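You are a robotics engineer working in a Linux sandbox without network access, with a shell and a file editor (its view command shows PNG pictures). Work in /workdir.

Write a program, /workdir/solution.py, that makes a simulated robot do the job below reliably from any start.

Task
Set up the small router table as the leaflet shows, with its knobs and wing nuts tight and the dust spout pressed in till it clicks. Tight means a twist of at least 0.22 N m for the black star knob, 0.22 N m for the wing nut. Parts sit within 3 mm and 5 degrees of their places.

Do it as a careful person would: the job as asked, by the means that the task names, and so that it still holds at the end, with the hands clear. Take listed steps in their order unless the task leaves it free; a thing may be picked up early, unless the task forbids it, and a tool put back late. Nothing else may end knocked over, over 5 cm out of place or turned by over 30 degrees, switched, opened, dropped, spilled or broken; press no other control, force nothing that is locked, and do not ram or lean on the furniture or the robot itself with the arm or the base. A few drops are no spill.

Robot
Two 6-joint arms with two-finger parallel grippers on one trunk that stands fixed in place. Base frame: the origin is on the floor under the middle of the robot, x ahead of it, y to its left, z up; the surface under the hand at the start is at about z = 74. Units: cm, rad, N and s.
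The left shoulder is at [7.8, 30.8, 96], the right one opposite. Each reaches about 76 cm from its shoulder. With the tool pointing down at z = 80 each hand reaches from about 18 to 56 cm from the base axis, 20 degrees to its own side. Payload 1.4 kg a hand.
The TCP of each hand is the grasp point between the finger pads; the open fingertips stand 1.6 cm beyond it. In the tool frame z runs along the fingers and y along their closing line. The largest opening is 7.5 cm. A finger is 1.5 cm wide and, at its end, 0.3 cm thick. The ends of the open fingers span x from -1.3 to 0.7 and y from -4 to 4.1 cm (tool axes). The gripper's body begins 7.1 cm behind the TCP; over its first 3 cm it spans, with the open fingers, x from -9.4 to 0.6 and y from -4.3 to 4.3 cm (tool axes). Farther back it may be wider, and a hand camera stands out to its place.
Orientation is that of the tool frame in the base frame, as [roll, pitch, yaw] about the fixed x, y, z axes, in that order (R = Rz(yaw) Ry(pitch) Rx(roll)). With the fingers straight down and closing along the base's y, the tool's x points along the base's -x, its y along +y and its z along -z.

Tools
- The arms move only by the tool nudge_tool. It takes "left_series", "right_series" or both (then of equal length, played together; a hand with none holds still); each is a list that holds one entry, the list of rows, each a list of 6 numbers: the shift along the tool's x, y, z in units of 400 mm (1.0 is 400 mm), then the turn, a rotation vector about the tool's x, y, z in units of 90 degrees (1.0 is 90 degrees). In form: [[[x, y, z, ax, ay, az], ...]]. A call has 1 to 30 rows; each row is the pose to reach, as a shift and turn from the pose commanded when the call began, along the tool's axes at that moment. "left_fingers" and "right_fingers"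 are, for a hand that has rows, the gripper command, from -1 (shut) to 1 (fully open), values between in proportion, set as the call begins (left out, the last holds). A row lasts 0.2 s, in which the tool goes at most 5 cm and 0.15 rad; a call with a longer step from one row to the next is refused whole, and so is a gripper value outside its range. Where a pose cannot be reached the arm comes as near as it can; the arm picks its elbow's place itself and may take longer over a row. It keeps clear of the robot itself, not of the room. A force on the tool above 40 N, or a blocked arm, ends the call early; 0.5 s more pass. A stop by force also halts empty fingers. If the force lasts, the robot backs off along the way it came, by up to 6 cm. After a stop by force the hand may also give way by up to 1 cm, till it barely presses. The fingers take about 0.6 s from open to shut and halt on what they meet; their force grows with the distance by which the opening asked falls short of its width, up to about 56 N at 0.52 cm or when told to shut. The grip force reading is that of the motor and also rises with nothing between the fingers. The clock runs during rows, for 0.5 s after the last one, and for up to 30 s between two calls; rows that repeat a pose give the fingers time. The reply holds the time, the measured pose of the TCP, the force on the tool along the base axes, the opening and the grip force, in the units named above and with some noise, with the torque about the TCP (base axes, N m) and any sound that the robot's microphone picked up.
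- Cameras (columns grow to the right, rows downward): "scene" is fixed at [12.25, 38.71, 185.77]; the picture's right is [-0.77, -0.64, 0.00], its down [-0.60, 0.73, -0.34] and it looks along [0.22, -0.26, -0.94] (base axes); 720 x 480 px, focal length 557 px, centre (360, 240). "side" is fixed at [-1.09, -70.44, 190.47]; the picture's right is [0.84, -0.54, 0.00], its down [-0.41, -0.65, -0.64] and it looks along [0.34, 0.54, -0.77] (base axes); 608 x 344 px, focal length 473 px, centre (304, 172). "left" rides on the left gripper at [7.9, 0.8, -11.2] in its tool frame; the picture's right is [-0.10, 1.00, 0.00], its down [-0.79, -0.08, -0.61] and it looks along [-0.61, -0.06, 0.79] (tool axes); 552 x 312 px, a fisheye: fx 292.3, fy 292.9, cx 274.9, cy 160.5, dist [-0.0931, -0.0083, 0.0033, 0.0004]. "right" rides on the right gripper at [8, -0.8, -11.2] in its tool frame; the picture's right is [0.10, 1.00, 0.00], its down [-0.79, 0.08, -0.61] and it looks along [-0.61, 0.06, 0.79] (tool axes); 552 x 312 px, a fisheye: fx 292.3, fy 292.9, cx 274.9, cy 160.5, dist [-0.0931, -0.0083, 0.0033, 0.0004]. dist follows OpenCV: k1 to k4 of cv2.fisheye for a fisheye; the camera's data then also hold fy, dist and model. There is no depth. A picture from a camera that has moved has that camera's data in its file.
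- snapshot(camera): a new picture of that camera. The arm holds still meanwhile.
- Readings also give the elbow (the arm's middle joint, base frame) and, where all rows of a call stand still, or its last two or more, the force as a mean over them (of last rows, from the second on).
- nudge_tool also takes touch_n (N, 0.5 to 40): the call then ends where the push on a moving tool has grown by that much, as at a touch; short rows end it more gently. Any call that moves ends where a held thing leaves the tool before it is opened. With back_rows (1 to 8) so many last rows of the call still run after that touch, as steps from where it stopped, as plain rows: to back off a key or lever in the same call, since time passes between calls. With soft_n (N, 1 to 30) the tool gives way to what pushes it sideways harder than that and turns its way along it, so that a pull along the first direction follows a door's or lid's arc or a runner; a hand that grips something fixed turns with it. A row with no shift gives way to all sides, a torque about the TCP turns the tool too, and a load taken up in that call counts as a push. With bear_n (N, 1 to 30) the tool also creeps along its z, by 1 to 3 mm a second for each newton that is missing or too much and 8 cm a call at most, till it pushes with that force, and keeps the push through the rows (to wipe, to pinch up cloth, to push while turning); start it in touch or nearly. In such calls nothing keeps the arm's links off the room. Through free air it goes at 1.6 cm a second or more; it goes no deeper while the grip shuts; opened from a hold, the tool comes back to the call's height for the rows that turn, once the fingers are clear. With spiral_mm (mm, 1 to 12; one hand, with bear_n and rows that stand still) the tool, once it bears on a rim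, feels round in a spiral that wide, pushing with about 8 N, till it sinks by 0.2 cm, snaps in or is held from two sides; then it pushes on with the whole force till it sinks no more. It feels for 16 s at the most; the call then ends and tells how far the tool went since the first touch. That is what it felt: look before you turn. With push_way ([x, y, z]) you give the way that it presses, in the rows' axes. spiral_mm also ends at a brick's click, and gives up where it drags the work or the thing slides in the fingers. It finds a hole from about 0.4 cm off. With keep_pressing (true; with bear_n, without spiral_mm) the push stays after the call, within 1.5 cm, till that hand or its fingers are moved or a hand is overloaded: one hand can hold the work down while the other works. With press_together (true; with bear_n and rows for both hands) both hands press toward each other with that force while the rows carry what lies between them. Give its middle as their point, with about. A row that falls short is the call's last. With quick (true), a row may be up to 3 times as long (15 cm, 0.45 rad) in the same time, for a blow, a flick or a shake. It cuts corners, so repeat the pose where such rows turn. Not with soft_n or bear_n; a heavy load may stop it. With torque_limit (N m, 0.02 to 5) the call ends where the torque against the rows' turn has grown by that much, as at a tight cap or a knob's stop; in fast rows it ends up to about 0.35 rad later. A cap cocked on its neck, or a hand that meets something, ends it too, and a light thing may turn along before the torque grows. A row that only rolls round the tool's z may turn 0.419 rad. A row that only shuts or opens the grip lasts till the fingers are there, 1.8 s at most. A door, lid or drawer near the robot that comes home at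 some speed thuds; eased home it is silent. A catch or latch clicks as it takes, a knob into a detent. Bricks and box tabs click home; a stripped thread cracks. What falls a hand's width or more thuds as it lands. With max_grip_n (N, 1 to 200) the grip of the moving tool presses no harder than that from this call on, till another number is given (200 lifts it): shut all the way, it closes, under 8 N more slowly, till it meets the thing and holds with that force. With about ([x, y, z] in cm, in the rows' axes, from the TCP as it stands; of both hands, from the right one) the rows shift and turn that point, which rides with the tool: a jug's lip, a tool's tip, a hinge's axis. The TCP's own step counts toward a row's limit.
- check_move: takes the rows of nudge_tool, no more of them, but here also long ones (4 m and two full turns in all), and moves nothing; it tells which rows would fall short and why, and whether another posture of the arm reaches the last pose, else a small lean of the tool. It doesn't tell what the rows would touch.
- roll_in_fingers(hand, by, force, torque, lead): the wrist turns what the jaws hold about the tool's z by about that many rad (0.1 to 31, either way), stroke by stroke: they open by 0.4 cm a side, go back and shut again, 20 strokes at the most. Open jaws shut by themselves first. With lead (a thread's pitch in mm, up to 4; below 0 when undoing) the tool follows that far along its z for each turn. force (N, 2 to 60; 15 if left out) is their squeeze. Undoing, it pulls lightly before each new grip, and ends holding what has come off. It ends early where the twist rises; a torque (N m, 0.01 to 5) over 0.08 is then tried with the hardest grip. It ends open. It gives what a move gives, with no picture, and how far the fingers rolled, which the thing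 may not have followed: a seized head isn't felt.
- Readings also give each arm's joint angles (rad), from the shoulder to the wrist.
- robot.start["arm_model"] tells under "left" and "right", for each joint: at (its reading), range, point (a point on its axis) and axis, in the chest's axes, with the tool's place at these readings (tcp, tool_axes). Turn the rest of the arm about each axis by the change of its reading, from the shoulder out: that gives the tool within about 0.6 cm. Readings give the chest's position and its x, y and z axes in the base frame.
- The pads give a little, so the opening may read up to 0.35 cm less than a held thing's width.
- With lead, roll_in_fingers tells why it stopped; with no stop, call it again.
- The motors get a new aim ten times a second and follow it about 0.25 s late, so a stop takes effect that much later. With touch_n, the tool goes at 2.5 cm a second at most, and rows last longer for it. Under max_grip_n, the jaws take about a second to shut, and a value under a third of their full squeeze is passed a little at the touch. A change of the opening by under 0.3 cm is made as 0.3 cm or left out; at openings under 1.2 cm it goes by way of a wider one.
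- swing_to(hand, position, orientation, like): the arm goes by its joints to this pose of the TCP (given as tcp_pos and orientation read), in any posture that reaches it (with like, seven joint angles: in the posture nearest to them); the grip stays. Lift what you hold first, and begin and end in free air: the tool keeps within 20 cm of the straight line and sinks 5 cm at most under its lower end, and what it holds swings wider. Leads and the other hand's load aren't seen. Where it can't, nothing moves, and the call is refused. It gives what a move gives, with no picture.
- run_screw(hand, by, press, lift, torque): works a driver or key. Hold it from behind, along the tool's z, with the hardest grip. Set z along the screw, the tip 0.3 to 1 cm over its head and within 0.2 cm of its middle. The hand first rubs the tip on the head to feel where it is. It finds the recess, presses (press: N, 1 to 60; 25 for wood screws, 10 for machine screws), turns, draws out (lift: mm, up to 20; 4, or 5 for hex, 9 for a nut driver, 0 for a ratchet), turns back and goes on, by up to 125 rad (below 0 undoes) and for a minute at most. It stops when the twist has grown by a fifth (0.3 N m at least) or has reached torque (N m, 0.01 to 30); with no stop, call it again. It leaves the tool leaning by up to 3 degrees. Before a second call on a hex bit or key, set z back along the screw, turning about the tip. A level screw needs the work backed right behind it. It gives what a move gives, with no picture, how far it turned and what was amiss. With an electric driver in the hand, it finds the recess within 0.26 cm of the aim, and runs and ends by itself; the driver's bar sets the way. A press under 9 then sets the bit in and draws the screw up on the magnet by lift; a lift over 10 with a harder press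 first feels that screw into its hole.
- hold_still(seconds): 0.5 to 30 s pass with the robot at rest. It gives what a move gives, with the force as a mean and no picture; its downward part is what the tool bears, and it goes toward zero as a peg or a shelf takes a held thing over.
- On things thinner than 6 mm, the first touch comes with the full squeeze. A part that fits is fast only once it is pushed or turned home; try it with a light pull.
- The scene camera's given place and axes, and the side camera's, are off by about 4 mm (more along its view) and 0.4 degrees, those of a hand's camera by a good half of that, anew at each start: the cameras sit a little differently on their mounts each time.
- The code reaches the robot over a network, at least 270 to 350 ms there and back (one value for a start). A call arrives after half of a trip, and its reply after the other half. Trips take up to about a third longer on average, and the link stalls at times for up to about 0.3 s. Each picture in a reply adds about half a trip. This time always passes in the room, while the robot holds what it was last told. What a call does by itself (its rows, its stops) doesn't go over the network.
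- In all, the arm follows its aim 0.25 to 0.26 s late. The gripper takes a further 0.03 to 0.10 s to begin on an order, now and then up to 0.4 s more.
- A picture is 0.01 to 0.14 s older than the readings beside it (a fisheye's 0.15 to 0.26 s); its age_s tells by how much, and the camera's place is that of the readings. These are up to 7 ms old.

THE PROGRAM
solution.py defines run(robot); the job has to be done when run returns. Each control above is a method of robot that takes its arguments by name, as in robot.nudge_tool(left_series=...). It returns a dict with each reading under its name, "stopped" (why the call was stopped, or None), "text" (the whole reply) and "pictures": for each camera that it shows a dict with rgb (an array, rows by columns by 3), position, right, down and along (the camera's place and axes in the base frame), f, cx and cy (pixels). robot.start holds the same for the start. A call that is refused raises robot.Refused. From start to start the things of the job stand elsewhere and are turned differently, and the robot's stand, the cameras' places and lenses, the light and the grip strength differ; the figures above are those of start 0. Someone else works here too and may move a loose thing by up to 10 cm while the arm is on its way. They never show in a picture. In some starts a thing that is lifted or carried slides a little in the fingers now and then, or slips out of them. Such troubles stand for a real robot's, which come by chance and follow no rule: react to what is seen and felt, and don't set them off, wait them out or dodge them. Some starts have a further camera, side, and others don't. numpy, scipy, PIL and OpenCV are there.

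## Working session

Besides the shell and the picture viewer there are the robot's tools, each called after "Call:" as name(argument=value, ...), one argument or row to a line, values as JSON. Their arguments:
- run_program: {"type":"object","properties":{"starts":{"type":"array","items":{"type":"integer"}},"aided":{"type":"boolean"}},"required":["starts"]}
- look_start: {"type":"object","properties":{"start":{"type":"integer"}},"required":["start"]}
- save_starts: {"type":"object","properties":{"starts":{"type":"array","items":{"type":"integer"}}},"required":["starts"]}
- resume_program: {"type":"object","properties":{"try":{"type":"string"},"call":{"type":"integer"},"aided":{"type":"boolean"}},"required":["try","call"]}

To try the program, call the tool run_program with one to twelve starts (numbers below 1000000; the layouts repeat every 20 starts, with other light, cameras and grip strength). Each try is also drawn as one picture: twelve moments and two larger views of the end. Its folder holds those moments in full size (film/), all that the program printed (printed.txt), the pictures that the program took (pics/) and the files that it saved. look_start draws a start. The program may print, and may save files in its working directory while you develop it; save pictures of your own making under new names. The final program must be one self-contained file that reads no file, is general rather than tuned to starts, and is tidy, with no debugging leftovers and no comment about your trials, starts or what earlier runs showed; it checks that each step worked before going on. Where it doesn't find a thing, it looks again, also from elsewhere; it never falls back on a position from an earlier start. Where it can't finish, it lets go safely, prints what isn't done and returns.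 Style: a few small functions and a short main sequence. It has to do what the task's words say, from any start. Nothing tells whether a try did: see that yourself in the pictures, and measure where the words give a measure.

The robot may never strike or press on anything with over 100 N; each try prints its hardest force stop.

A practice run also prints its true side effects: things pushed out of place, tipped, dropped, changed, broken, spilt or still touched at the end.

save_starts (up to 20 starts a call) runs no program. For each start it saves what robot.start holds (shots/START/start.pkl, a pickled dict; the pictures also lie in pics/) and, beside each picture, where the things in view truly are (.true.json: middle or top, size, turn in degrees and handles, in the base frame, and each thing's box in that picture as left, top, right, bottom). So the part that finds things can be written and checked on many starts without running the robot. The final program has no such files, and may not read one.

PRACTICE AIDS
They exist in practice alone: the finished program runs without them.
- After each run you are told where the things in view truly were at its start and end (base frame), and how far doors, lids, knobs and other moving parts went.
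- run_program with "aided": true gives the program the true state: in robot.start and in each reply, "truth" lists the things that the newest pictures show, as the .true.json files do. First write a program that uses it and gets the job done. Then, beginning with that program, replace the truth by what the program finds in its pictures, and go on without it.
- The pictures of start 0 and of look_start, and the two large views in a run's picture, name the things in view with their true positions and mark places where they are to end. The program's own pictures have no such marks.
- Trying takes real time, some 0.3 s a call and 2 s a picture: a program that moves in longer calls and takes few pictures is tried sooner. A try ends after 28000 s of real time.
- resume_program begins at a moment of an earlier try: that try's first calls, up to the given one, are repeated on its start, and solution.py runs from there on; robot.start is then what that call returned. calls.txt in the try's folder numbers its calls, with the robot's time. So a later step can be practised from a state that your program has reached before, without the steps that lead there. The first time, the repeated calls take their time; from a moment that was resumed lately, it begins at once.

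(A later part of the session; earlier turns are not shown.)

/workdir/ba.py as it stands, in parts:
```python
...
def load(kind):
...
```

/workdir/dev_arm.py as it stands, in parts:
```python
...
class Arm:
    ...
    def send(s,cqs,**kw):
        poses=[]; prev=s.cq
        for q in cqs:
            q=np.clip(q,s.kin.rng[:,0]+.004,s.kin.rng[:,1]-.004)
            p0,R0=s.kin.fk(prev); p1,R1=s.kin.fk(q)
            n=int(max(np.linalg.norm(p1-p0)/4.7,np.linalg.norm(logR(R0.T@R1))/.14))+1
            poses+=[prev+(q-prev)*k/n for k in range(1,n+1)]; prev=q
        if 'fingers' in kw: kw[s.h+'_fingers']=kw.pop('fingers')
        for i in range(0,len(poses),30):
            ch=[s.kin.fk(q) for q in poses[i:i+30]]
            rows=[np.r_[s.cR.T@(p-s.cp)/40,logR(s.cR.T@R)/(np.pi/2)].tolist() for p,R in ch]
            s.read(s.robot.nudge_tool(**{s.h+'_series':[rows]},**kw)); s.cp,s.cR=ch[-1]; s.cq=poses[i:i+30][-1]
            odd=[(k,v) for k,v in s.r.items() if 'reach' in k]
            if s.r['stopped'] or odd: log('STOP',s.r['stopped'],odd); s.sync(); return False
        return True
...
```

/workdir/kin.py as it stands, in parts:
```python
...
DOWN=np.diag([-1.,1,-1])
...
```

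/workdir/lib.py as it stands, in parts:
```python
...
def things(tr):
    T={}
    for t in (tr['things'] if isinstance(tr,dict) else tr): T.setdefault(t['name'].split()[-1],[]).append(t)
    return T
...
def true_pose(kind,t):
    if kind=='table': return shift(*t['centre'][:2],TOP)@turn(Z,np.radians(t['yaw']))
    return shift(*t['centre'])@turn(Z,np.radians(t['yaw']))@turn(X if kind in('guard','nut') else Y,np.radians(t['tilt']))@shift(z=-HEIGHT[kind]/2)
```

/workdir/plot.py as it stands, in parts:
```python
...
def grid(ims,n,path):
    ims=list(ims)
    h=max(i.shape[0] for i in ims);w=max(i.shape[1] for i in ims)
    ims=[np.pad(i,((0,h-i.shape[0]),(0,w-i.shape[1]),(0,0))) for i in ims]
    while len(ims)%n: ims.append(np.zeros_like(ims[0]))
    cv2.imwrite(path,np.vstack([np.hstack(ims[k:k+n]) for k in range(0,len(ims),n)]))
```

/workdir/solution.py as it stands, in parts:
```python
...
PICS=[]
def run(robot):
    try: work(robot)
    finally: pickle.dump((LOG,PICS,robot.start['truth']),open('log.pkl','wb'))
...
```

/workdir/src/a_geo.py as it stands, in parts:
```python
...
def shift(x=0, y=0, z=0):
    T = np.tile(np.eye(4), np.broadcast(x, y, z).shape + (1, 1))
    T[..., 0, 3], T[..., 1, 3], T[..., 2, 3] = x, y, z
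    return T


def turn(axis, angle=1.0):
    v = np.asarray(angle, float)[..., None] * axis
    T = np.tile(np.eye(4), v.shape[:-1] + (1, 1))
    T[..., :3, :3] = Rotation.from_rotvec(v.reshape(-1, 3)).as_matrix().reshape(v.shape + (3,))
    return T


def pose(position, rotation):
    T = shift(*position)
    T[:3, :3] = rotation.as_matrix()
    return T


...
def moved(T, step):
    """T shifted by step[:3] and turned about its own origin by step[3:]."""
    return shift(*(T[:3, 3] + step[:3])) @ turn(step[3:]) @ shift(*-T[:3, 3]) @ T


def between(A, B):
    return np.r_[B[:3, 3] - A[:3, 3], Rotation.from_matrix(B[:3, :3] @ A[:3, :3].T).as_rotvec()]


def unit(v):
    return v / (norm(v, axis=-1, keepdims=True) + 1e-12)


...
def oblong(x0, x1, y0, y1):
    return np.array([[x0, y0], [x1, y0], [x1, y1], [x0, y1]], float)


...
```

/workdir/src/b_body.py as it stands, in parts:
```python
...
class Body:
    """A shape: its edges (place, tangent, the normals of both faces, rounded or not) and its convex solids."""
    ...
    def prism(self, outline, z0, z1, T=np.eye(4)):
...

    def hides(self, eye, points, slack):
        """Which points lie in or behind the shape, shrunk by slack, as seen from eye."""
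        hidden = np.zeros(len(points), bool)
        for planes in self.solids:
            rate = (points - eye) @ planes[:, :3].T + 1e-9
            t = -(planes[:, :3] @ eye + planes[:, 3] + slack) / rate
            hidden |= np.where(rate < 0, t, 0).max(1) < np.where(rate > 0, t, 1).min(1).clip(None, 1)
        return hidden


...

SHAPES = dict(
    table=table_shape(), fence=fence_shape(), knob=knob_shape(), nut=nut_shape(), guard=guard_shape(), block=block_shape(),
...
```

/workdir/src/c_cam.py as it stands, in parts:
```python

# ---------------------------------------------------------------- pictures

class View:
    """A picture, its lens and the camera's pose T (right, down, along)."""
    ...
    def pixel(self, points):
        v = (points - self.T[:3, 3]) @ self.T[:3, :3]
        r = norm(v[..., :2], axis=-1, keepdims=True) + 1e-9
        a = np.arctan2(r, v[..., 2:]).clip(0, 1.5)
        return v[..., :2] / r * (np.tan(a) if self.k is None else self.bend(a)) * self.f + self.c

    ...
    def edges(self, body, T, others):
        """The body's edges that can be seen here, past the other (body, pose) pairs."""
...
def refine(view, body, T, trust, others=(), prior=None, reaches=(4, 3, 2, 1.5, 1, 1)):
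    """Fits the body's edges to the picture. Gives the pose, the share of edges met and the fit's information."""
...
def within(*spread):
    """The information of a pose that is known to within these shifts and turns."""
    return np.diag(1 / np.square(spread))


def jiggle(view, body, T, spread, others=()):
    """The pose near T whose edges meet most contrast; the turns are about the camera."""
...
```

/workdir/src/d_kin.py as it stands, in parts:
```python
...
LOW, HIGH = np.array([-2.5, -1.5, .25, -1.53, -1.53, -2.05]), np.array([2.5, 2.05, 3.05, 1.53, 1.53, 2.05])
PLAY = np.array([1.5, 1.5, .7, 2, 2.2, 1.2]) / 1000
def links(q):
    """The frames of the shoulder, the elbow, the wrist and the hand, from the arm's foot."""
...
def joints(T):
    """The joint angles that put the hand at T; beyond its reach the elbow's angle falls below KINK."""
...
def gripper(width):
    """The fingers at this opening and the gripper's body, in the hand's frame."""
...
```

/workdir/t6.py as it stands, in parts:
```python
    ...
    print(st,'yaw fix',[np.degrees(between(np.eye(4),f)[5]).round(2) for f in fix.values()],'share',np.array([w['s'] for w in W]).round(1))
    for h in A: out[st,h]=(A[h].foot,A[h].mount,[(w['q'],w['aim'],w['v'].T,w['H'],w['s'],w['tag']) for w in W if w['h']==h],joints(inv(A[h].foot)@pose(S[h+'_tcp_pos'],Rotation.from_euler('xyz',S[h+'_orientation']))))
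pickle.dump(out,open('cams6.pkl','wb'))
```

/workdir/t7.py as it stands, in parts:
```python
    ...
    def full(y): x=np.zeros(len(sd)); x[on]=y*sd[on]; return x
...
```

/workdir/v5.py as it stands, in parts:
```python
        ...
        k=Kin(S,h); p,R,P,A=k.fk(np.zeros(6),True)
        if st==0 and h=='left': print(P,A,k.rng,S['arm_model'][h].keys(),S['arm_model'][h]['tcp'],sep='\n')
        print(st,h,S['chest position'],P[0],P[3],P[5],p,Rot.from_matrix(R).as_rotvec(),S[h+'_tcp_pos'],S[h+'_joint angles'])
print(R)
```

```bash
cd /workdir
python3 - <<'E'
import re
p='/workdir/src/b_body.py'; s=open(p).read()
s=s.replace('''    def hides(self''','''    def joined(self, other, T):
        """This shape together with another one at pose T."""
        both, E = Body(self.step), other.edges
        turned = (E[:, 3:12].reshape(-1, 3) @ T[:3, :3].T).reshape(-1, 9)
        both.edges = np.vstack([self.edges, np.c_[at(T, E[:, :3]), turned, E[:, 12]]])
        both.solids = self.solids + [planes @ inv(T) for planes in other.solids]
        both.corners = self.corners + [at(T, corners) for corners in other.corners]
        return both

    def gaps(self, points, radii):
        """How far these balls are from the shape, up to 4 cm."""
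        gaps = np.full(len(points), 4.)
        for planes, corners in zip(self.solids, self.corners):
            near = np.flatnonzero(norm(points - corners.mean(0), axis=1) < norm(np.ptp(corners, axis=0)) / 2 + radii + 4)
            gaps[near] = np.minimum(gaps[near], (points[near] @ planes[:, :3].T + planes[:, 3]).max(1) - radii[near])
        return gaps

    def hides(self''')
s=s.replace('''SHAPES = dict(''','''def leaflet_shape():
    profile = np.array([[-10.5, 0], [10.5, 0], [10.5, 35.5], [9.3, 35.5], [-10.5, 9]])
    return Body(1).prism(profile, -21, 21, turn(Z, pi / 2) @ turn(X, pi / 2))


SHAPES = dict(
    leaflet=leaflet_shape(), trunk=Body(9).prism(oblong(-20, 14, -48, 48), 60, 92),''')
open(p,'w').write(s)
E
cat >> src/d_kin.py <<'E'


def gripper_balls(width):
    """Balls (x, y, z, radius) that fill the fingers, the gripper's body, its camera and the wrist."""
    rows = [(1.45, -1.2, .15), (.6, -1.6, .22), (-.7, -2.2, .35), (-2.2, -3.5, .6), (-4, -5.4, .95), (-6, -8.6, 1.15)]
    fingers = [(x, side * (width / 2 + r), z, r) for z, back, r in rows for x in np.linspace(back + r, .7 - r, 3) for side in (-1, 1)]
    body = [(x, y, -9, 2.2) for x in (-7.8, -4.4, -1) for y in (-2.7, 0, 2.7)]
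    return np.array(fingers + body + [(-4.4, 0, -13, 4.2), (-4.4, 0, -19, 4.2), (3.5, 0, -14, 2), (8, 0, -11.5, 1.7)])
E
cat > src/e_arm.py <<'E'


class Trouble(Exception):
    """Something that keeps a step from being done as planned."""


class Arm:
    """An arm and what is known of its errors: six joint offsets, the foot's shift and tilt, the camera's mount."""
    STIFFNESS = np.array([80, 80, 80, 10, 10, 10]) * 100  # N cm per rad

    def __init__(self, robot, name):
        self.robot, self.name, start = robot, name, robot.start
        self.foot = shift(*np.add(start['chest position'], [*start['arm_model'][name]['point'][0][:2], 0]))
        self.error = np.r_[.005, .01, .005, np.zeros(7), -.012, np.zeros(7)]
        self.known = within(.012, .01, .015, .05, .035, .04, 1.5, .8, .35, .004, .007, .001, *[.25] * 3, *[.004] * 3)
        self.read(start)
        self.mount = inv(self.foot @ links(self.q)[3]) @ View(start['pictures'][name]).T
        self.aim, self.load, self.held = self.q, np.zeros(6), None

    def read(self, reply):
        T = pose(reply[self.name + '_tcp_pos'], Rotation.from_euler('xyz', reply[self.name + '_orientation']))
        self.q, self.width, self.reply = joints(inv(self.foot) @ T), reply[self.name + '_width'], reply

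    def angles(self):
        return self.q - PLAY * np.tanh((self.aim - self.q) / .004)

    def base(self):
        return moved(self.foot, self.error[6:12])

    def hand(self):
        """Where the hand truly is."""
        return self.base() @ links(self.angles() + self.error[:6])[3]

    def camera(self):
        return self.hand() @ moved(self.mount, self.error[12:])

    def solve(self, T):
        return joints(inv(self.base()) @ T) - self.error[:6]

    def look(self):
        """A picture from the hand's camera, with its true pose and with the gripper masked out."""
        view = View(self.robot.snapshot(camera=self.name)['pictures'][self.name])
        view.T, mask = self.camera(), np.zeros(view.free.shape, 'u1')
        for corners in gripper(self.width).corners:
            outline = np.linspace(corners[:, None], corners, 5).reshape(-1, 3)
            cv2.fillConvexPoly(mask, cv2.convexHull(view.pixel(at(self.hand(), outline)).astype('i4')), 1)
        mask[-75:, 150:-130] = 1
        view.free &= cv2.dilate(mask, np.ones((7, 7))) == 0
        return view

    def learn(self, view, seen, trust, T, doubt):
        """Updates the errors from a thing that the view puts at seen, and that is at T within doubt."""
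        weight = np.linalg.cholesky(inv(inv(trust) / 4 + inv(within(*np.hypot(doubt, [.08] * 3 + [.003] * 3))))).T
        before, prior, sight = self.error, np.linalg.cholesky(self.known).T, inv(view.T) @ seen

        def misses(error):
            self.error = error
            return np.r_[prior @ (error - before), weight @ between(T, self.camera() @ sight)]
        fit = least_squares(misses, before, x_scale=np.diag(self.known) ** -.5)
        log('learn', self.name, round(fit.cost, 1), between(T, seen) * [10, 10, 10, 1e3, 1e3, 1e3])  #dev
        self.error, self.known = (fit.x, fit.jac.T @ fit.jac) if fit.cost < 20 else (before, self.known)
        view.T = self.camera()
        return view.T @ sight

    def settle(self):
        """Makes the measured pose the commanded one."""
        T, self.aim = self.foot @ links(self.q)[3], self.q
        self.read(self.robot.swing_to(hand=self.name, position=T[:3, 3].tolist(),
                                      orientation=Rotation.from_matrix(T[:3, :3]).as_euler('xyz').tolist()))

    def send(self, aims, opening=None, **options):
        """Commands these joint angles, a row each."""
        aims = np.vstack([self.aim, np.clip(aims, LOW, HIGH)])
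        hands = links(aims)[3]
        counts = [int(max(norm(d[:3]) / 4.6, norm(d[3:]) / .135)) + 1 for d in map(between, hands, hands[1:])]
        aims = np.vstack([np.linspace(a, b, n + 1)[1:] for a, b, n in zip(aims, aims[1:], counts)])
        if opening is not None:
            options[self.name + '_fingers'] = min(opening / 3.75 - 1, 1)
        for part in np.array_split(aims, (len(aims) + 29) // 30):
            rows = [(between(np.eye(4), T) / np.repeat([40, pi / 2], 3)).tolist() for T in inv(links(self.aim)[3]) @ links(part)[3]]
            self.read(self.robot.nudge_tool(**{self.name + '_series': [rows]}, **options))
            self.aim, reply = part[-1], self.reply
            record(self)  #dev
            if reply['stopped'] or any('out of reach' in key for key in reply):
                log('STOP', reply['text'][:400])  #dev
                self.settle()
                raise Trouble(f'the {self.name} arm was stopped')

    def jacobian(self, q):
        hands = links(q + np.vstack([np.zeros(6), 1e-5 * np.eye(6)]))[3]
        return np.array([between(hands[0], T) for T in hands[1:]]).T / 1e-5

    def follow(self, path, push=0, rest=1, **options):
        """Takes the joints along a path, leading them by their friction and by their give under a load."""
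        last, way, aims = self.angles(), np.zeros(6), []
        for q in path:
            moving = abs(q - last) > .001
            way, last = np.where(moving, np.sign(q - last), way), np.where(moving, q, last)
            out = links(q)[2][:2, 3] @ [np.cos(q[0]), np.sin(q[0])] - 24
            up, down = np.array([[6, 17 + .5 * out, 15, 24, 16, 16], [6, 22 + .8 * out, 21, 23, 16, 16]]) / 1000 + PLAY
            give = (self.load + push) @ self.jacobian(q) / self.STIFFNESS
            aims.append(q + (up - down) / 2 + way * (up + down) / 2 + give)
        self.send(aims + aims[-1:] * rest, **options)
        log('   follow', self.name, len(path), 'miss', between(self.base() @ links(path[-1] + self.error[:6])[3], self.hand()) * [10, 10, 10, 1e3, 1e3, 1e3])  #dev

    def line(self, T, speed=3, **options):
        """Moves the hand straight to T, at about so many cm a row."""
        start = self.hand()
        step = between(start, T)
        shares = eased(max(norm(step[:3]), 30 * norm(step[3:])) / speed)
        self.follow(self.solve(np.array([moved(start, step * share) for share in shares])), **options)

    def grip(self, opening, force=200):
        self.send([self.aim] * 2, opening, max_grip_n=force)


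def eased(rows):
    t = np.linspace(0, 1, int(1.5 * rows) + 3)[1:]
    return t * t * (3 - 2 * t)
E
cat > src/f_plan.py <<'E'


# ---------------------------------------------------------------- the parts, and how to take them where

class Kind:
    """How a part can lie, its turns that change nothing, where to grip it and how far it slides home."""

    def __init__(self, grips, travel, symmetry=1, rests=(np.eye(4),), weight=0):
        self.grips, self.travel, self.rests, self.weight = grips, travel, rests, weight
        self.spins = turn(Z, np.arange(symmetry) * 2 * pi / symmetry)


# A grip is its middle (x, y, z), the direction in which the fingers close, its width and how poor it is.
KINDS = dict(
    fence=Kind([(0, -.8, 2.5, 0, 6, 0), (0, -4, 3.6, pi / 2, 1.4, .3), (-5, -4, 3.6, pi / 2, 1.4, 2), (5, -4, 3.6, pi / 2, 1.4, 2)], 2.6, weight=2.5),
    washer=Kind([(0, 0, .4, 0, 2.4, 0)], 1.4, 24),
    knob=Kind([(0, 0, 1.8, 0, 3.6, 0)], .6, 6),
    spout=Kind([(0, 0, 3.2, pi / 2, 3.4, 0)], 1.2, 24, (np.eye(4), turn(Y, 1.65))),
    riser=Kind([(0, 0, .6, pi / 2, 3.6, 0)], 3, 2),
    featherboard=Kind([(0, 0, .6, pi / 2, 5.6, 0)], 1.8),
    nut=Kind([(0, 0, 1.6, 0, 3.6, 0)], .6, 2, (np.eye(4), turn(X, pi / 2))),
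    guard=Kind([(0, 1.3, 2.7, pi / 2, 1.4, 0)], 1.2, 1, (turn(X, .37),)),
    block=Kind([(0, 0, 2.5, 0, 2.8, 0), (0, 0, 2.5, pi / 2, 4.8, .1)], 1.2, 2, (np.eye(4), turn(Y, pi / 2))))
LEAD = 1.8  # how much wider than a grip the fingers open


class Thing:
    def __init__(self, name, T):
        self.name, self.T, self.body, self.kind = name, T, SHAPES[name], KINDS.get(name)

    def floor(self, T):
        """The height of its lowest point at pose T."""
        return at(T, np.vstack(self.body.corners))[..., 2].min(-1)

    def on_bench(self, T):
        return shift(z=BENCH - self.floor(T)) @ T


def clearances(arm, q, balls, things):
    """For each posture, the least gap from the arm and its balls to the things, and that to the bench."""
    _, elbow, wrist, hand = (arm.base() @ T for T in links(q + arm.error[:6]))
    points = np.concatenate([at(hand, balls[:, :3]), at(wrist, [[0, 0, 0]]), at(elbow, [[0, 0, 11], [0, 0, 18]])], 1)
    radii = np.tile(np.r_[balls[:, 3], 4, 4, 4], len(q))
    gaps = np.min([thing.body.gaps(at(inv(thing.T), points.reshape(-1, 3)), radii) for thing in things], 0)
    return gaps.reshape(len(q), -1).min(1), (points[..., 2].ravel() - radii).reshape(len(q), -1).min(1) - BENCH


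def strain(q):
    """How awkward postures are: near the joints' ends or near full stretch."""
    room = np.minimum(q - LOW, HIGH - q)
    return np.where(room.min(-1) < .025, np.inf, (60 * (.12 - room).clip(0) ** 2).sum(-1) + 4 * (.75 - q[..., 2]).clip(0) ** 2)


def grasps(part):
    """The hand's poses in the part's frame, with their widths and costs."""
    found = []
    for *middle, way, width, cost in part.kind.grips:
        for flip in (0, pi)[:1 + (len(part.kind.spins) == 1)]:
            G = shift(*middle) @ turn(Z, way - pi / 2 + flip) @ DOWN @ turn(Y, np.arange(-24, 24) * pi / 24) @ shift(.25, 0, -.9)
            balls = gripper_balls(width + .6)
            gaps = part.body.gaps(at(G, balls[:, :3]).reshape(-1, 3), np.tile(balls[:, 3], len(G)))
            found += [(g, width, cost) for g in G[gaps.reshape(len(G), -1).min(1) > 0]]
    return [np.array(column) for column in zip(*found)]


def hands_at(part, T, G):
    """The hand's poses for grasps G of the part at T, raised till the fingertips clear what it rests on."""
    hands = T @ G
    tips = at(hands, [[-1.2, 0, 1.6], [.7, 0, 1.6]])[..., 2].min(-1)
    return shift(z=(part.floor(T) + .12 - tips).clip(0)) @ hands


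def grasp_costs(arm, part, poses, things, rise):
    """The cost of each grasp, by pose, by spin of the part and by grasp."""
    G, widths, poor = grasps(part)
    hands = hands_at(part, poses[:, None, None] @ part.kind.spins[:, None], G)
    q, lean = arm.solve(hands), np.arccos(-hands[..., 2, 2].clip(-1, 1))
    costs = strain(q) + strain(arm.solve(shift(z=rise) @ hands)) * (rise > 0) + poor + lean ** 2 * (1 + 5 * rise) + 20 * hands[..., 2, 1] ** 2 * (rise > 0)
    costs[(lean > 1.1) | (abs(hands[..., 2, 1]) > .4) | np.isnan(costs)] = np.inf
    for width in set(widths):
        chosen = np.isfinite(costs) & (widths == width)
        if chosen.any():
            gap, bench = clearances(arm, q[chosen], gripper_balls(min(width + LEAD * .7, 7.5)), things)
            costs[chosen] += np.where((gap < 0) | (bench < -.45), np.inf, (1 - gap).clip(0) ** 2 + 3 * (-bench).clip(0))
    return costs


def stages(part, things, spots):
    """Free poses on the bench where the part may be put down and taken again."""
    yaws = np.arange(0, 2 * pi / len(part.kind.spins) - .01, pi / 6)
    poses = part.on_bench(np.array([shift(*spot) @ turn(Z, yaw) @ part.kind.rests[0] for spot in spots for yaw in yaws]))
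    points = at(poses, part.body.edges[::7, :3]).reshape(-1, 3)
    gaps = np.min([thing.body.gaps(at(inv(thing.T), points), np.zeros(len(points))) for thing in things], 0)
    return poses[gaps.reshape(len(poses), -1).min(1) > 1.5]


def first_leg(arms, part, goal, things, spots):
    """The cheapest way to the goal, by the bench if need be. Gives the first arm, its grasp and where it goes to."""
    poses = np.array([part.T, *stages(part, things, spots), goal])
    costs = np.array([np.concatenate([grasp_costs(arm, part, poses[:-1], things, 0),
                                      grasp_costs(arm, part, poses[-1:], things, part.kind.travel + 1)]) for arm in arms])
    costs[1:, -1] = np.inf
    best, left = costs.min(2), np.r_[np.full(len(poses) - 1, np.inf), 0]
    for _ in range(3):
        onward = best + left[:, None] + 1.5
        left = np.minimum(left, (best + onward[:, 1:].min(1, keepdims=True)).min((0, 2)))
    total = best[:, :1] + onward[:, 1:]
    a, stage, g = np.unravel_index(total.argmin(), total.shape)
    log('plan', part.name, len(poses), 'cost', total.min().round(2), arms[a].name, 'first', best[a, 0, g].round(2), 'to', 'goal' if stage == len(poses) - 2 else poses[stage + 1][:2, 3], best[a, stage + 1, g].round(2), 'lean', np.degrees(np.arccos(-(part.T @ part.kind.spins[costs[a, 0, :, g].argmin()] @ grasps(part)[0][g])[2, 2])).round())  #dev
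    if np.isinf(total.min()):
        return None
    take, put = part.kind.spins[costs[a, [0, stage + 1], :, g].argmin(1)]
    G, widths, _ = grasps(part)
    return arms[a], take @ G[g], widths[g], poses[stage + 1] @ put @ inv(take), stage == len(poses) - 2


def travel(arm, T, things, **options):
    """Takes the hand to T on a short way that keeps it, and what it holds, clear of the things."""
    start, end, rng = arm.angles(), arm.solve(T), np.random.default_rng(0)
    balls = gripper_balls(arm.width)
    if arm.held:
        outline = at(arm.held.T, arm.held.body.edges[::9, :3])
        balls = np.vstack([balls, np.c_[outline, np.full(len(outline), .2)]])
    t = np.linspace(0, 1, 16)[:, None]
    vias = np.array([start, end]) + (np.array([[1, -1]]).T * (end - start)) * rng.uniform(0, .4, (120, 1, 1))
    vias[1:, :, 1:4] += rng.uniform(0, 1, (119, 2, 1)) * ([.2, 1.3, 1.1] - vias[1:, :, 1:4]) + rng.normal(0, .1, (119, 2, 3))
    weights = np.c_[(1 - t) ** 3, 3 * t * (1 - t) ** 2, 3 * t * t * (1 - t), t ** 3]
    knots = np.concatenate([np.tile(start, (120, 1, 1)), vias.clip(LOW + .05, HIGH - .05), np.tile(end, (120, 1, 1))], 1)
    paths = weights @ knots
    gaps = np.minimum(*clearances(arm, paths.reshape(-1, 6), balls, things)).reshape(120, -1)
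    lengths = norm(np.diff(paths, axis=1) * [45, 45, 35, 25, 25, 25], axis=2).sum(1)
    best = (lengths + 15 * ((3.5 - gaps).clip(0) ** 2).sum(1) + 300 * (.8 - gaps).clip(0).sum(1)).argmin()
    log('travel', arm.name, T[:3, 3], 'len', lengths[best].round(), 'gap', gaps[best].min().round(1), gaps[best][2:-2].min().round(1))  #dev
    if gaps[best].min() < min(0, gaps[best, 0] - .2) or np.isinf(strain(end)):
        raise Trouble(f'no free way for the {arm.name} arm')
    t = eased(lengths[best] / 4.5)[:, None]
    arm.follow(np.c_[(1 - t) ** 3, 3 * t * (1 - t) ** 2, 3 * t * t * (1 - t), t ** 3] @ knots[best], **options)
E
cat >> lib.py <<'E'
def log(*a): print(*a)
def record(a): pass
def all_truth(st):
    T={}
    for f in glob.glob(f'/workdir/shots/{st}/pics/*.true.json'):
        for t in json.load(open(f))['things']: T[(t['name'],tuple(t['centre']))]=t
    return things(list(T.values()))
E
cat > t8.py <<'E'
exec(open('lib.py').read())
import types,time
FENCE=shift(0,5.25,0)
STEPS=[('fence',FENCE),('washer',shift(11,7.15,1.2)),('washer',shift(-11,7.15,1.2)),('knob',shift(11,7.15,2)),('knob',shift(-11,7.15,2)),('spout',FENCE@shift(0,-.1,2.4)),('riser',shift(0,-7.68,0)),('featherboard',shift(0,-6.48,1.2)),('nut',shift(3.5,-7.68,2.4)),('nut',shift(-3.5,-7.68,2.4)),('guard',FENCE@shift(0,-5.3,3.6)),('block',shift(-12.5,-3.2,-1.2))]
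for st in map(int,sys.argv[1:]):
    S=pickle.load(open(f'shots/{st}/start.pkl','rb')); tr=all_truth(st)
    arms=[Arm(types.SimpleNamespace(start=S),h) for h in ('left','right')]
    W=[Thing(k,true_pose(k,t)) for k,ts in tr.items() for t in ts if k in KINDS or k=='table']
    table=[t for t in W if t.name=='table'][0]
    W+=[Thing('leaflet',shift(64.3+5*np.ceil((table.T[0,3]+24-64.3)/5),table.T[1,3]-1,BENCH)@turn(Z,-pi/2)),Thing('trunk',np.eye(4))]
    table.T[0,3]=min(table.T[0,3],41)
    spots=[(x,y) for x in (32,38,44,50) for y in range(-18,66,6)]
    print('== start',st)
    for name,goal in STEPS:
        part=[t for t in W if t.name==name][0]; rest=[t for t in W if t is not part]
        for leg in range(4):
            t0=time.time(); r=first_leg(arms,part,table.T@goal,rest,spots)
            if r is None or r[4]: break
            part.T=r[3]
        W=rest; table.body=table.body.joined(part.body,goal)
    print(time.time()-t0)
E
time python3 t8.py 0 2>&1 | cut -c1-150
```

```text
/workdir/src/f_plan.py:78: RuntimeWarning: invalid value encountered in multiply
  costs = strain(q) + strain(arm.solve(shift(z=rise) @ hands)) * (rise > 0) + poor + lean ** 2 * (1 + 5 * rise) + 20 * hands[..., 2, 1] ** 2 * (rise >
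== start 0
plan fence 10 cost 1.5 left first 0.0 to goal 0.0 lean 0.0
plan washer 19 cost 4.33 left first 0.27 to [32. 36.] 0.27 lean 30.0
plan washer 19 cost 2.29 left first 0.0 to goal 0.79 lean 0.0
plan washer 19 cost 6.61 right first 0.69 to [ 44. -12.] 0.43 lean 38.0
plan washer 19 cost 3.99 left first 0.88 to goal 1.61 lean 15.0
plan knob 31 cost 5.03 left first 0.73 to [32. 36.] 0.62 lean 45.0
plan knob 31 cost 2.19 left first 0.07 to goal 0.62 lean 15.0
plan knob 31 cost 5.17 right first 0.0 to [ 44. -18.] 0.0 lean 0.0
plan knob 31 cost 3.67 left first 0.4 to [32. 36.] 0.27 lean 30.0
plan knob 31 cost 1.5 left first 0.0 to goal 0.0 lean 0.0
plan spout 17 cost 4.35 left first 0.73 to [32. 54.] 0.62 lean 49.0
plan spout 17 cost 1.5 left first 0.0 to goal 0.0 lean 0.0
plan riser 110 cost 2.27 left first 0.0 to goal 0.77 lean 0.0
plan featherboard 263 cost 2.92 left first 0.07 to goal 1.35 lean 15.0
plan nut 156 cost 5.1 right first 0.43 to [ 32. -18.] 0.84 lean 37.0
plan nut 156 cost 2.33 left first 0.13 to goal 0.7 lean 15.0
plan nut 165 cost inf left first inf to [ 32. -18.] inf lean 90.0
plan guard 294 cost 4.26 right first 0.34 to [ 32. -12.] 0.2 lean 26.0
plan guard 294 cost 2.21 left first 0.14 to goal 0.57 lean 21.0
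plan block 170 cost 2.36 left first 0.56 to goal 0.3 lean 0.0
0.3775355815887451
real	0m4.789s
user	0m8.871s
sys	0m0.208s
```

```bash
cd /workdir && python3 - <<'E'
p='/workdir/src/f_plan.py'; s=open(p).read()
a=s.index('def grasp_costs'); b=s.index('def first_leg')
s=s[:a]+'''def grasp_costs(arm, part, poses, things, rise=0):
    """The cost of each grasp, by pose, by spin of the part and by grasp. With rise, the part must come down so far."""
    G, widths, poor = grasps(part)
    poses = poses[:, None] @ part.kind.spins
    up = np.einsum('psi,gij->psgj', poses[..., 2, :3], G[:, :3, :3])
    costs = np.full(up.shape[:3], np.inf)
    p, s, g = np.nonzero((up[..., 2] < -.45) & (abs(up[..., 1]) < .4))
    hands, up = hands_at(part, poses[p, s], G[g]), up[p, s, g]
    q = arm.solve(hands)
    cost = strain(q) + poor[g] + np.arccos(-up[:, 2].clip(-1, 1)) ** 2 * (12 if rise else 1) + 3 * up[:, 1] ** 2
    if rise:
        cost += strain(arm.solve(shift(z=rise) @ hands))
    for width in set(widths):
        chosen = np.isfinite(cost) & (widths[g] == width)
        if chosen.any():
            gap, bench = clearances(arm, q[chosen], gripper_balls(min(width + LEAD * .7, 7.5)), things)
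            cost[chosen] += np.where((gap < 0) | (bench < -.45), np.inf, (1 - gap).clip(0) ** 2 + 3 * (-bench).clip(0))
    costs[p, s, g] = cost
    return costs


def stages(part, things, spots):
    """Free poses on the bench where the part may be put down and taken again."""
    lying = [turn(Z, yaw) @ rest for rest in part.kind.rests
             for yaw in np.arange(0, 6.2 / (len(part.kind.spins) if rest[2, 2] == 1 else 1), pi / 6)]
    poses = part.on_bench(np.array([shift(*spot) @ T for spot in spots for T in lying]))
    points = at(poses, part.body.edges[::7, :3]).reshape(-1, 3)
    gaps = np.min([thing.body.gaps(at(inv(thing.T), points), np.zeros(len(points))) for thing in things], 0)
    return poses[gaps.reshape(len(poses), -1).min(1) > 1.5]


'''+s[b:]
s=s.replace("grasp_costs(arm, part, poses[:-1], things, 0)","grasp_costs(arm, part, poses[:-1], things)")
s+='''

def viewpoint(arm, point, things, roll=0, lean=0, distance=8):
    """A pose of the hand from which its camera sees the point well, as near as may be to the one asked for."""
    rolls, leans, far = (grid.ravel() for grid in np.meshgrid(np.arange(-4, 5) * .4, np.arange(-1, 7) * .18, distance + np.arange(8) * 3))
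    bearing = np.arctan2(*(point - arm.foot[:3, 3])[1::-1])
    hands = shift(*point) @ turn(Z, bearing) @ turn(Y, -leans) @ DOWN @ turn(Z, rolls) @ shift(.3 * far, 0, -far)
    q, eyes = arm.solve(hands), (hands @ arm.mount)[:, :3, 3]
    cost = strain(q) + (rolls - roll) ** 2 + (leans - lean) ** 2 + far / 15
    cost += (3 - np.minimum(*clearances(arm, q, gripper_balls(7.5), things))).clip(0) ** 2 * 3
    for thing in things:
        cost += 5 * thing.body.hides(at(inv(thing.T), point + Z * .5), at(inv(thing.T), eyes), .1)
    return hands[cost.argmin()]
'''
open(p,'w').write(s)
E
cat > src/h_job.py <<'E'


# ---------------------------------------------------------------- handling the parts

class Shop:
    """The arms and all that is known to be about."""

    def __init__(self, robot):
        self.robot, self.arms = robot, [Arm(robot, 'left'), Arm(robot, 'right')]
        self.things = [Thing('trunk', np.eye(4))]
        self.table, self.spots = None, []

    def others(self, *these):
        return [thing for thing in self.things if thing not in these]

    def cover(self, thing):
        """What may hide the thing in a picture."""
        held = [(arm.held.body, arm.hand() @ arm.held.T) for arm in self.arms if arm.held and arm.held is not thing]
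        return held + [(other.body, other.T) for other in self.others(thing) if other.name != 'trunk']


def level(T, like):
    """T with the height and the slant of another pose."""
    R = T[:3, :3] @ like[:3, :3].T
    U = turn(Z, np.arctan2(R[1, 0] - R[0, 1], R[0, 0] + R[1, 1])) @ like
    U[:2, 3] = T[:2, 3]
    return U


def sight_table(shop, arm, view, loose=.03):
    """Places the table in the view, and learns from it."""
    table, cover = shop.table, shop.cover(shop.table)
    doubt = np.diag(inv(arm.known))[[6, 7, 8, 3, 3, 3]] ** .5
    start = jiggle(view, table.body, table.T, np.r_[[.6] * 3, doubt[3:]], cover) if doubt[3] > .012 else table.T
    seen, share, trust = refine(view, table.body, start, within(1, 1, 1, .05, .05, .05), cover)
    log('table', arm.name, 'share', round(share, 2), 'sd', np.diag(inv(trust)) ** .5 * [10, 10, 10, 1e3, 1e3, 1e3])  #dev
    if share < .55:
        return None
    seen = arm.learn(view, seen, trust, table.T, [loose, loose, .01, 0, 0, loose / 20])
    return seen


def calibrate(shop, arm):
    """Looks at the table in several postures."""
    middle = shop.table.T[:3, 3]
    near = middle + unit(arm.foot[:3, 3] - middle) * [4, 4, 0]
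    for roll, lean, distance in ((0, 0, 10), (1.2, 0, 8), (1.2, .5, 8), (0, .55, 6), (-1.2, .5, 8), (-1.2, 0, 8)):
        travel(arm, viewpoint(arm, near, shop.things, roll, lean, distance), shop.things)
        sight_table(shop, arm, arm.look())


def park(shop, arm):
    q = np.array([np.sign(arm.foot[1, 3]) * .35, .1, 1.55, 1.4, 0, 0])
    if abs(arm.angles() - q).max() > .2:
        travel(arm, arm.base() @ links(q + arm.error[:6])[3], shop.things)


def sight_part(shop, arm, part):
    """Looks at a part on the bench from where the hand is. Tells whether it was there."""
    view, cover = arm.look(), shop.cover(part)
    start = jiggle(view, part.body, part.T, [.4, .4, .15, .002, .002, .002], cover)
    seen, share, trust = refine(view, part.body, start, within(.5, .5, .3, .01, .01, .15), cover)
    log('part', part.name, 'share', round(share, 2), 'moved', between(part.T, seen) * [10, 10, 10, 57, 57, 57], 'truth', off(part.name, seen))  #dev
    shot('part', view, part, seen)  #dev
    if share < .3:
        return False
    part.T = arm.learn(view, seen, trust, part.on_bench(level(seen, part.T)), [9, 9, .15, .05, .05, 9])
    return True


def sight_held(shop, arm, view):
    """Places the held part in the hand. Tells whether it is there."""
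    part, hand = arm.held, arm.hand()
    axes = np.kron(np.eye(2), hand[:3, :3])
    seen, share, _ = refine(view, part.body, hand @ part.T, axes @ within(.25, .15, .2, .012, .06, .012) @ axes.T, prior=hand @ part.gripped)
    log('held', part.name, 'share', round(share, 2), 'moved', between(part.T, inv(hand) @ seen) * [10, 10, 10, 57, 57, 57], 'truth', off(part.name, seen))  #dev
    shot('held', view, part, seen)  #dev
    part.T = inv(hand) @ seen
    return share > .25


def pick(shop, arm, part, G, width):
    """Takes the part from the bench with grasp G."""
    for back in (5, 2.5):
        above = hands_at(part, part.T, G) @ shift(z=-back)
        if back == 5:
            travel(arm, above, shop.things, opening=width + LEAD)
        else:
            arm.line(above)
        if not sight_part(shop, arm, part):
            raise Trouble(f'the {part.name} is not where it was')
    arm.line(hands_at(part, part.T, G), 1)
    arm.grip(0)
    log('grip', part.name, arm.width, arm.reply[arm.name + '_gripper_force'])  #dev
    if abs(arm.width - width) > .6:
        arm.grip(width + LEAD)
        arm.line(arm.hand() @ shift(z=-4))
        raise Trouble(f'the fingers missed the {part.name}')
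    off_grip = between(inv(G), inv(arm.hand()) @ part.T @ np.eye(4))
    aimed = inv(arm.hand()) @ part.T @ G
    part.gripped = part.T = shift(aimed[0, 3], 0, aimed[2, 3]) @ turn(Y, between(np.eye(4), aimed)[4]) @ inv(G)
    shop.things.remove(part)
    arm.held, arm.load = part, np.r_[0, 0, part.kind.weight, 0, 0, 0]
    arm.line(shift(z=2) @ arm.hand() @ shift(z=-2.5), 1.5)
    if not sight_held(shop, arm, arm.look()):
        raise Trouble(f'the {part.name} is not in the hand')


def release(shop, arm):
    part = arm.held
    part.T, arm.held, arm.load = arm.hand() @ part.T, None, np.zeros(6)
    arm.grip(arm.width + 1.3)
    arm.line(arm.hand() @ shift(z=-4.5), 1.5)
    return part


def put(shop, arm, T):
    """Sets the held part down on the bench."""
    part = arm.held
    down = hands_at(part, T, inv(part.T))
    travel(arm, shift(z=1.5) @ down @ shift(z=-2), shop.things)
    arm.line(shift(z=.6) @ down, 1.5)
    arm.line(shift(z=-.15) @ down, .5)
    shop.things.append(release(shop, arm))
    part.T = level(part.T, T)
    if not sight_part(shop, arm, part):
        raise Trouble(f'the {part.name} is not where it was put')


def bring(shop, part, place):
    """Gets the part into the left hand, fit to go to its place on the table. Gives that place, as it is turned."""
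    for _ in range(5):
        leg = first_leg(shop.arms, part, shop.table.T @ place, shop.others(part), shop.spots)
        if leg is None:
            raise Trouble(f'no hand can take the {part.name}')
        arm, G, width, target, last = leg
        park(shop, shop.arms[arm.name == 'left'])
        pick(shop, arm, part, G, width)
        if last:
            return inv(shop.table.T) @ target
        put(shop, arm, target)
    raise Trouble(f'the {part.name} did not get to the table')


def hover(shop, arm, place, height):
    """Brings the held part so high above its place. Gives the hand's pose with the part in place."""
    part, table = arm.held, shop.table.T
    travel(arm, shift(z=height + .7) @ table @ place @ inv(part.T), shop.things)
    for _ in range(2):
        view = arm.look()
        seen = sight_table(shop, arm, view, .1)
        shot('table', view, shop.table, seen)  #dev
        table = table if seen is None else seen
        if not sight_held(shop, arm, view):
            raise Trouble(f'the {part.name} slipped out')
        home = table @ place @ inv(part.T)
        arm.line(shift(z=height) @ home, 1)
    return home


FENCE = shift(0, 5.25, 0)
STEPS = [('fence', FENCE), ('washer', shift(11, 7.15, 1.2)), ('washer', shift(-11, 7.15, 1.2)),
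         ('knob', shift(11, 7.15, 2)), ('knob', shift(-11, 7.15, 2)), ('spout', FENCE @ shift(0, -.1, 2.4)),
         ('riser', shift(0, -7.68, 0)), ('featherboard', shift(0, -6.48, 1.2)),
         ('nut', shift(3.5, -7.68, 2.4)), ('nut', shift(-3.5, -7.68, 2.4)),
         ('guard', FENCE @ shift(0, -5.3, 3.6)), ('block', shift(-12.5, -3.2, -1.2))]
E
cat > dev_head.py <<'E'
import pickle,traceback,base64,zlib,time
np.set_printoptions(precision=2,suppress=True,linewidth=200)
class DEV: out=open('log.txt','w'); calls=0; pics=0; t=0; truth={}; rec=[]; shots=[]; states={}; view=None
def log(*a): print(f'[{DEV.calls} {DEV.t:.0f}]',*a,file=DEV.out,flush=True)
def record(a):
    r=a.reply; DEV.rec.append(dict(call=DEV.calls,h=a.name,q=a.q,aim=a.aim,f=r[a.name+'_wrist_force'],m=r[a.name+'_moment'],w=a.width,t=r['time_s']))
    if 'heard' in r['text'] or 'sound' in r['text'] or 'click' in r['text']: log('SOUND',[(k,v) for k,v in r.items() if k!='text' and isinstance(v,str)])
HEIGHT=dict(fence=4.8,riser=1.2,featherboard=1.2,washer=.8,knob=2.6,block=3.6,spout=5.2,guard=3.6,nut=2.2)
def things(tr):
    T={}
    for t in (tr['things'] if isinstance(tr,dict) else tr): T.setdefault(t['name'].split()[-1],[]).append(t)
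    return T
def true_pose(kind,t):
    if kind=='table': return shift(*t['centre'][:2],TOP)@turn(Z,np.radians(t['yaw']))
    if kind=='leaflet': return shift(*t['centre'][:2],BENCH)@turn(Z,np.radians(t['yaw']))
    return shift(*t['centre'])@turn(Z,np.radians(t['yaw']))@turn(X if kind in('guard','nut') else Y,np.radians(t['tilt']))@shift(z=-HEIGHT[kind]/2)
def off(name,T):
    if name not in DEV.truth or name not in HEIGHT: return None
    c=at(T,[0,0,HEIGHT[name]/2]); t=min(DEV.truth[name],key=lambda t:norm(c-t['centre']))
    return f"{(c-t['centre'])*10} tilt {np.degrees(np.arccos(T[2,2].clip(-1,1))):.1f}/{t['tilt']} yaw {np.degrees(np.arctan2(T[1,0],T[0,0])):.1f}/{t['yaw']}"
def shot(tag,view,thing,T):
    DEV.shots.append(dict(tag=tag,call=DEV.calls,name=thing.name,T=T,cam=view.T,free=np.packbits(view.free),truth=DEV.truth,body=thing.body.__dict__ if thing.name=='table' else None))
class Proxy:
    Refused=Exception
    def __init__(s,r): s.r=r; s.start=r.start; s.Refused=r.Refused; DEV.truth=things(r.start.get('truth',[]))
    def __getattr__(s,k):
        def f(**kw):
            DEV.calls+=1; r=getattr(s.r,k)(**kw); DEV.t=r.get('time_s',DEV.t)
            if k=='snapshot': DEV.truth=things(r.get('truth',[]))
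            return r
        return f
def freeze(shop,extra=None):
    ar=[{k:v for k,v in a.__dict__.items() if k not in('robot','reply','held')} for a in shop.arms]
    th=lambda t:None if t is None else {k:(v.__dict__ if k=='body' else v) for k,v in t.__dict__.items() if k!='kind' and (k!='body' or t.name=='table')}
    DEV.states[DEV.calls]=pickle.dumps(dict(arms=ar,held=[th(a.held) for a in shop.arms],things=[th(t) for t in shop.things],rest={k:v for k,v in shop.__dict__.items() if k not in('robot','arms','things','table')},extra=extra)); log('STATE',extra if isinstance(extra,(int,str)) else extra and extra[0])
def thaw(robot,blob):
    S=pickle.loads(blob); shop=Shop.__new__(Shop); shop.robot=robot; shop.__dict__.update(S['rest'])
    def th(d):
        if d is None: return None
        t=Thing(d['name'],d['T']); t.__dict__.update({k:v for k,v in d.items() if k!='body'})
        if 'body' in d: t.body=Body(1); t.body.__dict__.update(d['body'])
        return t
    shop.things=[th(d) for d in S['things']]; shop.table=[t for t in shop.things if t.name=='table'][0]; shop.arms=[]
    for d,h in zip(S['arms'],S['held']):
        a=Arm.__new__(Arm); a.__dict__.update(d); a.robot=robot; a.held=th(h); shop.arms.append(a)
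    return shop,S['extra']
def run(robot):
    t0=time.time()
    try: work(Proxy(robot))
    except Exception: log(traceback.format_exc())
    finally: log('END real',round(time.time()-t0),'cpu',round(time.process_time())); pickle.dump(dict(rec=DEV.rec,shots=DEV.shots,states=DEV.states),open('log.pkl','wb'))
E
cat > build.py <<'E'
"""build.py main.py [run_dir call]  -> dev solution.py"""
import sys,glob,pickle,base64,zlib,json
src=''.join(open(f).read() for f in sorted(glob.glob('src/*.py')))
out=src.replace('def run(robot)','def final_run(robot)')+'\n'+open('dev_head.py').read()
blob=None;call=0
if len(sys.argv)>2:
    call=int(sys.argv[3]); blob=base64.b64encode(zlib.compress(pickle.load(open(glob.glob(f'runs/{sys.argv[2]}*/log.pkl')[0],'rb'))['states'][call]))
out+=f'\nBLOB={blob!r}\nBLOB=BLOB and zlib.decompress(base64.b64decode(BLOB)); DEV.calls={call}\n'
LAY={}
for st in range(20):
    T={}
    for f in glob.glob(f'shots/{st}/pics/*.true.json'):
        for t in json.load(open(f))['things']: T[(t['name'],tuple(t['centre']))]={k:t[k] for k in('name','centre','yaw','tilt')}
    LAY[st]=list(T.values())
out+=f'LAY={LAY!r}\n'+open(sys.argv[1]).read()
open('solution.py','w').write(out); compile(out,'solution.py','exec')
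E
cat > main.py <<'E'
def seed(robot):
    shop=Shop(robot); tb=DEV.truth['table'][0]['centre']
    st=[k for k,v in LAY.items() if things(v)['table'][0]['centre']==tb][0]; tr=things(LAY[st]); DEV.st=st
    shop.things+=[Thing(k,true_pose(k,t)) for k,ts in tr.items() for t in ts if k in KINDS or k in('table','leaflet')]
    shop.table=[t for t in shop.things if t.name=='table'][0]
    if 'leaflet' not in tr: shop.things.append(Thing('leaflet',shift(64.3+5*np.ceil((tb[0]+24-64.3)/5),tb[1]-1,BENCH)@turn(Z,-pi/2)))
    shop.spots=[(x,y) for x in (32,38,44,50) for y in range(-18,66,6)]
    return shop
def work(robot):
    shop=seed(robot); L,R=shop.arms
    for a in shop.arms: a.settle()
    park(shop,R); calibrate(shop,L); park(shop,L); calibrate(shop,R)
    for k,(name,place) in enumerate(STEPS):
        freeze(shop,k)
        part=min([t for t in shop.things if t.name==name],key=lambda t:t.T[0,3])
        place=bring(shop,part,place); tr=part.kind.travel
        home=hover(shop,L,place,tr+.5); freeze(shop,('hover',k,place,home))
        ok=False; rng=np.random.default_rng(0)
        for n in range(12):
            d=np.r_[rng.normal(0,.06,2)*(n>2),0]
            L.line(shift(*d)@shift(z=tr+.2)@home,1); L.line(shift(*d)@shift(z=tr-.6)@home,.3)
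            e=between(home@part.T,L.hand()@part.T); log('peck',name,n,e*[10,10,10,1e3,1e3,1e3],L.reply['left_wrist_force'])
            if e[2]<tr-.35: ok=True; break
        if not ok or name in('knob',): 
            v=L.look(); sight_held(shop,L,v); return
        L.line(shift(z=-.1)@home,.5); log('seat',between(home@part.T,L.hand()@part.T)*[10,10,10,1e3,1e3,1e3],L.reply['left_wrist_force'])
        release(shop,L); v=L.look(); log('placed',off(name,shop.table.T@place)); shop.table.body=shop.table.body.joined(part.body,place); shot('table',v,shop.table,sight_table(shop,L,v,.1))
E
python3 build.py main.py && time python3 t8.py 0 2>&1 | cut -c1-150 | tail -12
```

```text
plan spout 198 cost 1.5 left first 0.0 to goal 0.0 lean 0.0
plan riser 110 cost 2.27 left first 0.0 to goal 0.77 lean 0.0
plan featherboard 263 cost 2.72 left first 0.07 to goal 1.15 lean 15.0
plan nut 473 cost 5.31 right first 0.43 to [ 32. -18.] 0.84 lean 37.0
plan nut 473 cost 2.54 left first 0.13 to goal 0.91 lean 15.0
plan nut 496 cost 5.78 left first 0.02 to [32. 36.] 0.02 lean 8.0
plan nut 496 cost 4.24 left first 0.62 to [32. 30.] 0.62 lean 45.0
plan nut 496 cost 1.51 left first 0.0 to goal 0.01 lean 0.0
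plan guard 294 cost 5.43 right first 0.73 to [ 32. -18.] 0.59 lean 26.0
plan guard 294 cost 2.6 left first 0.53 to goal 0.57 lean 21.0
plan block 516 cost 2.36 left first 0.56 to goal 0.3 lean 0.0
0.9473898410797119
real	0m9.378s
user	0m16.108s
sys	0m0.628s
```

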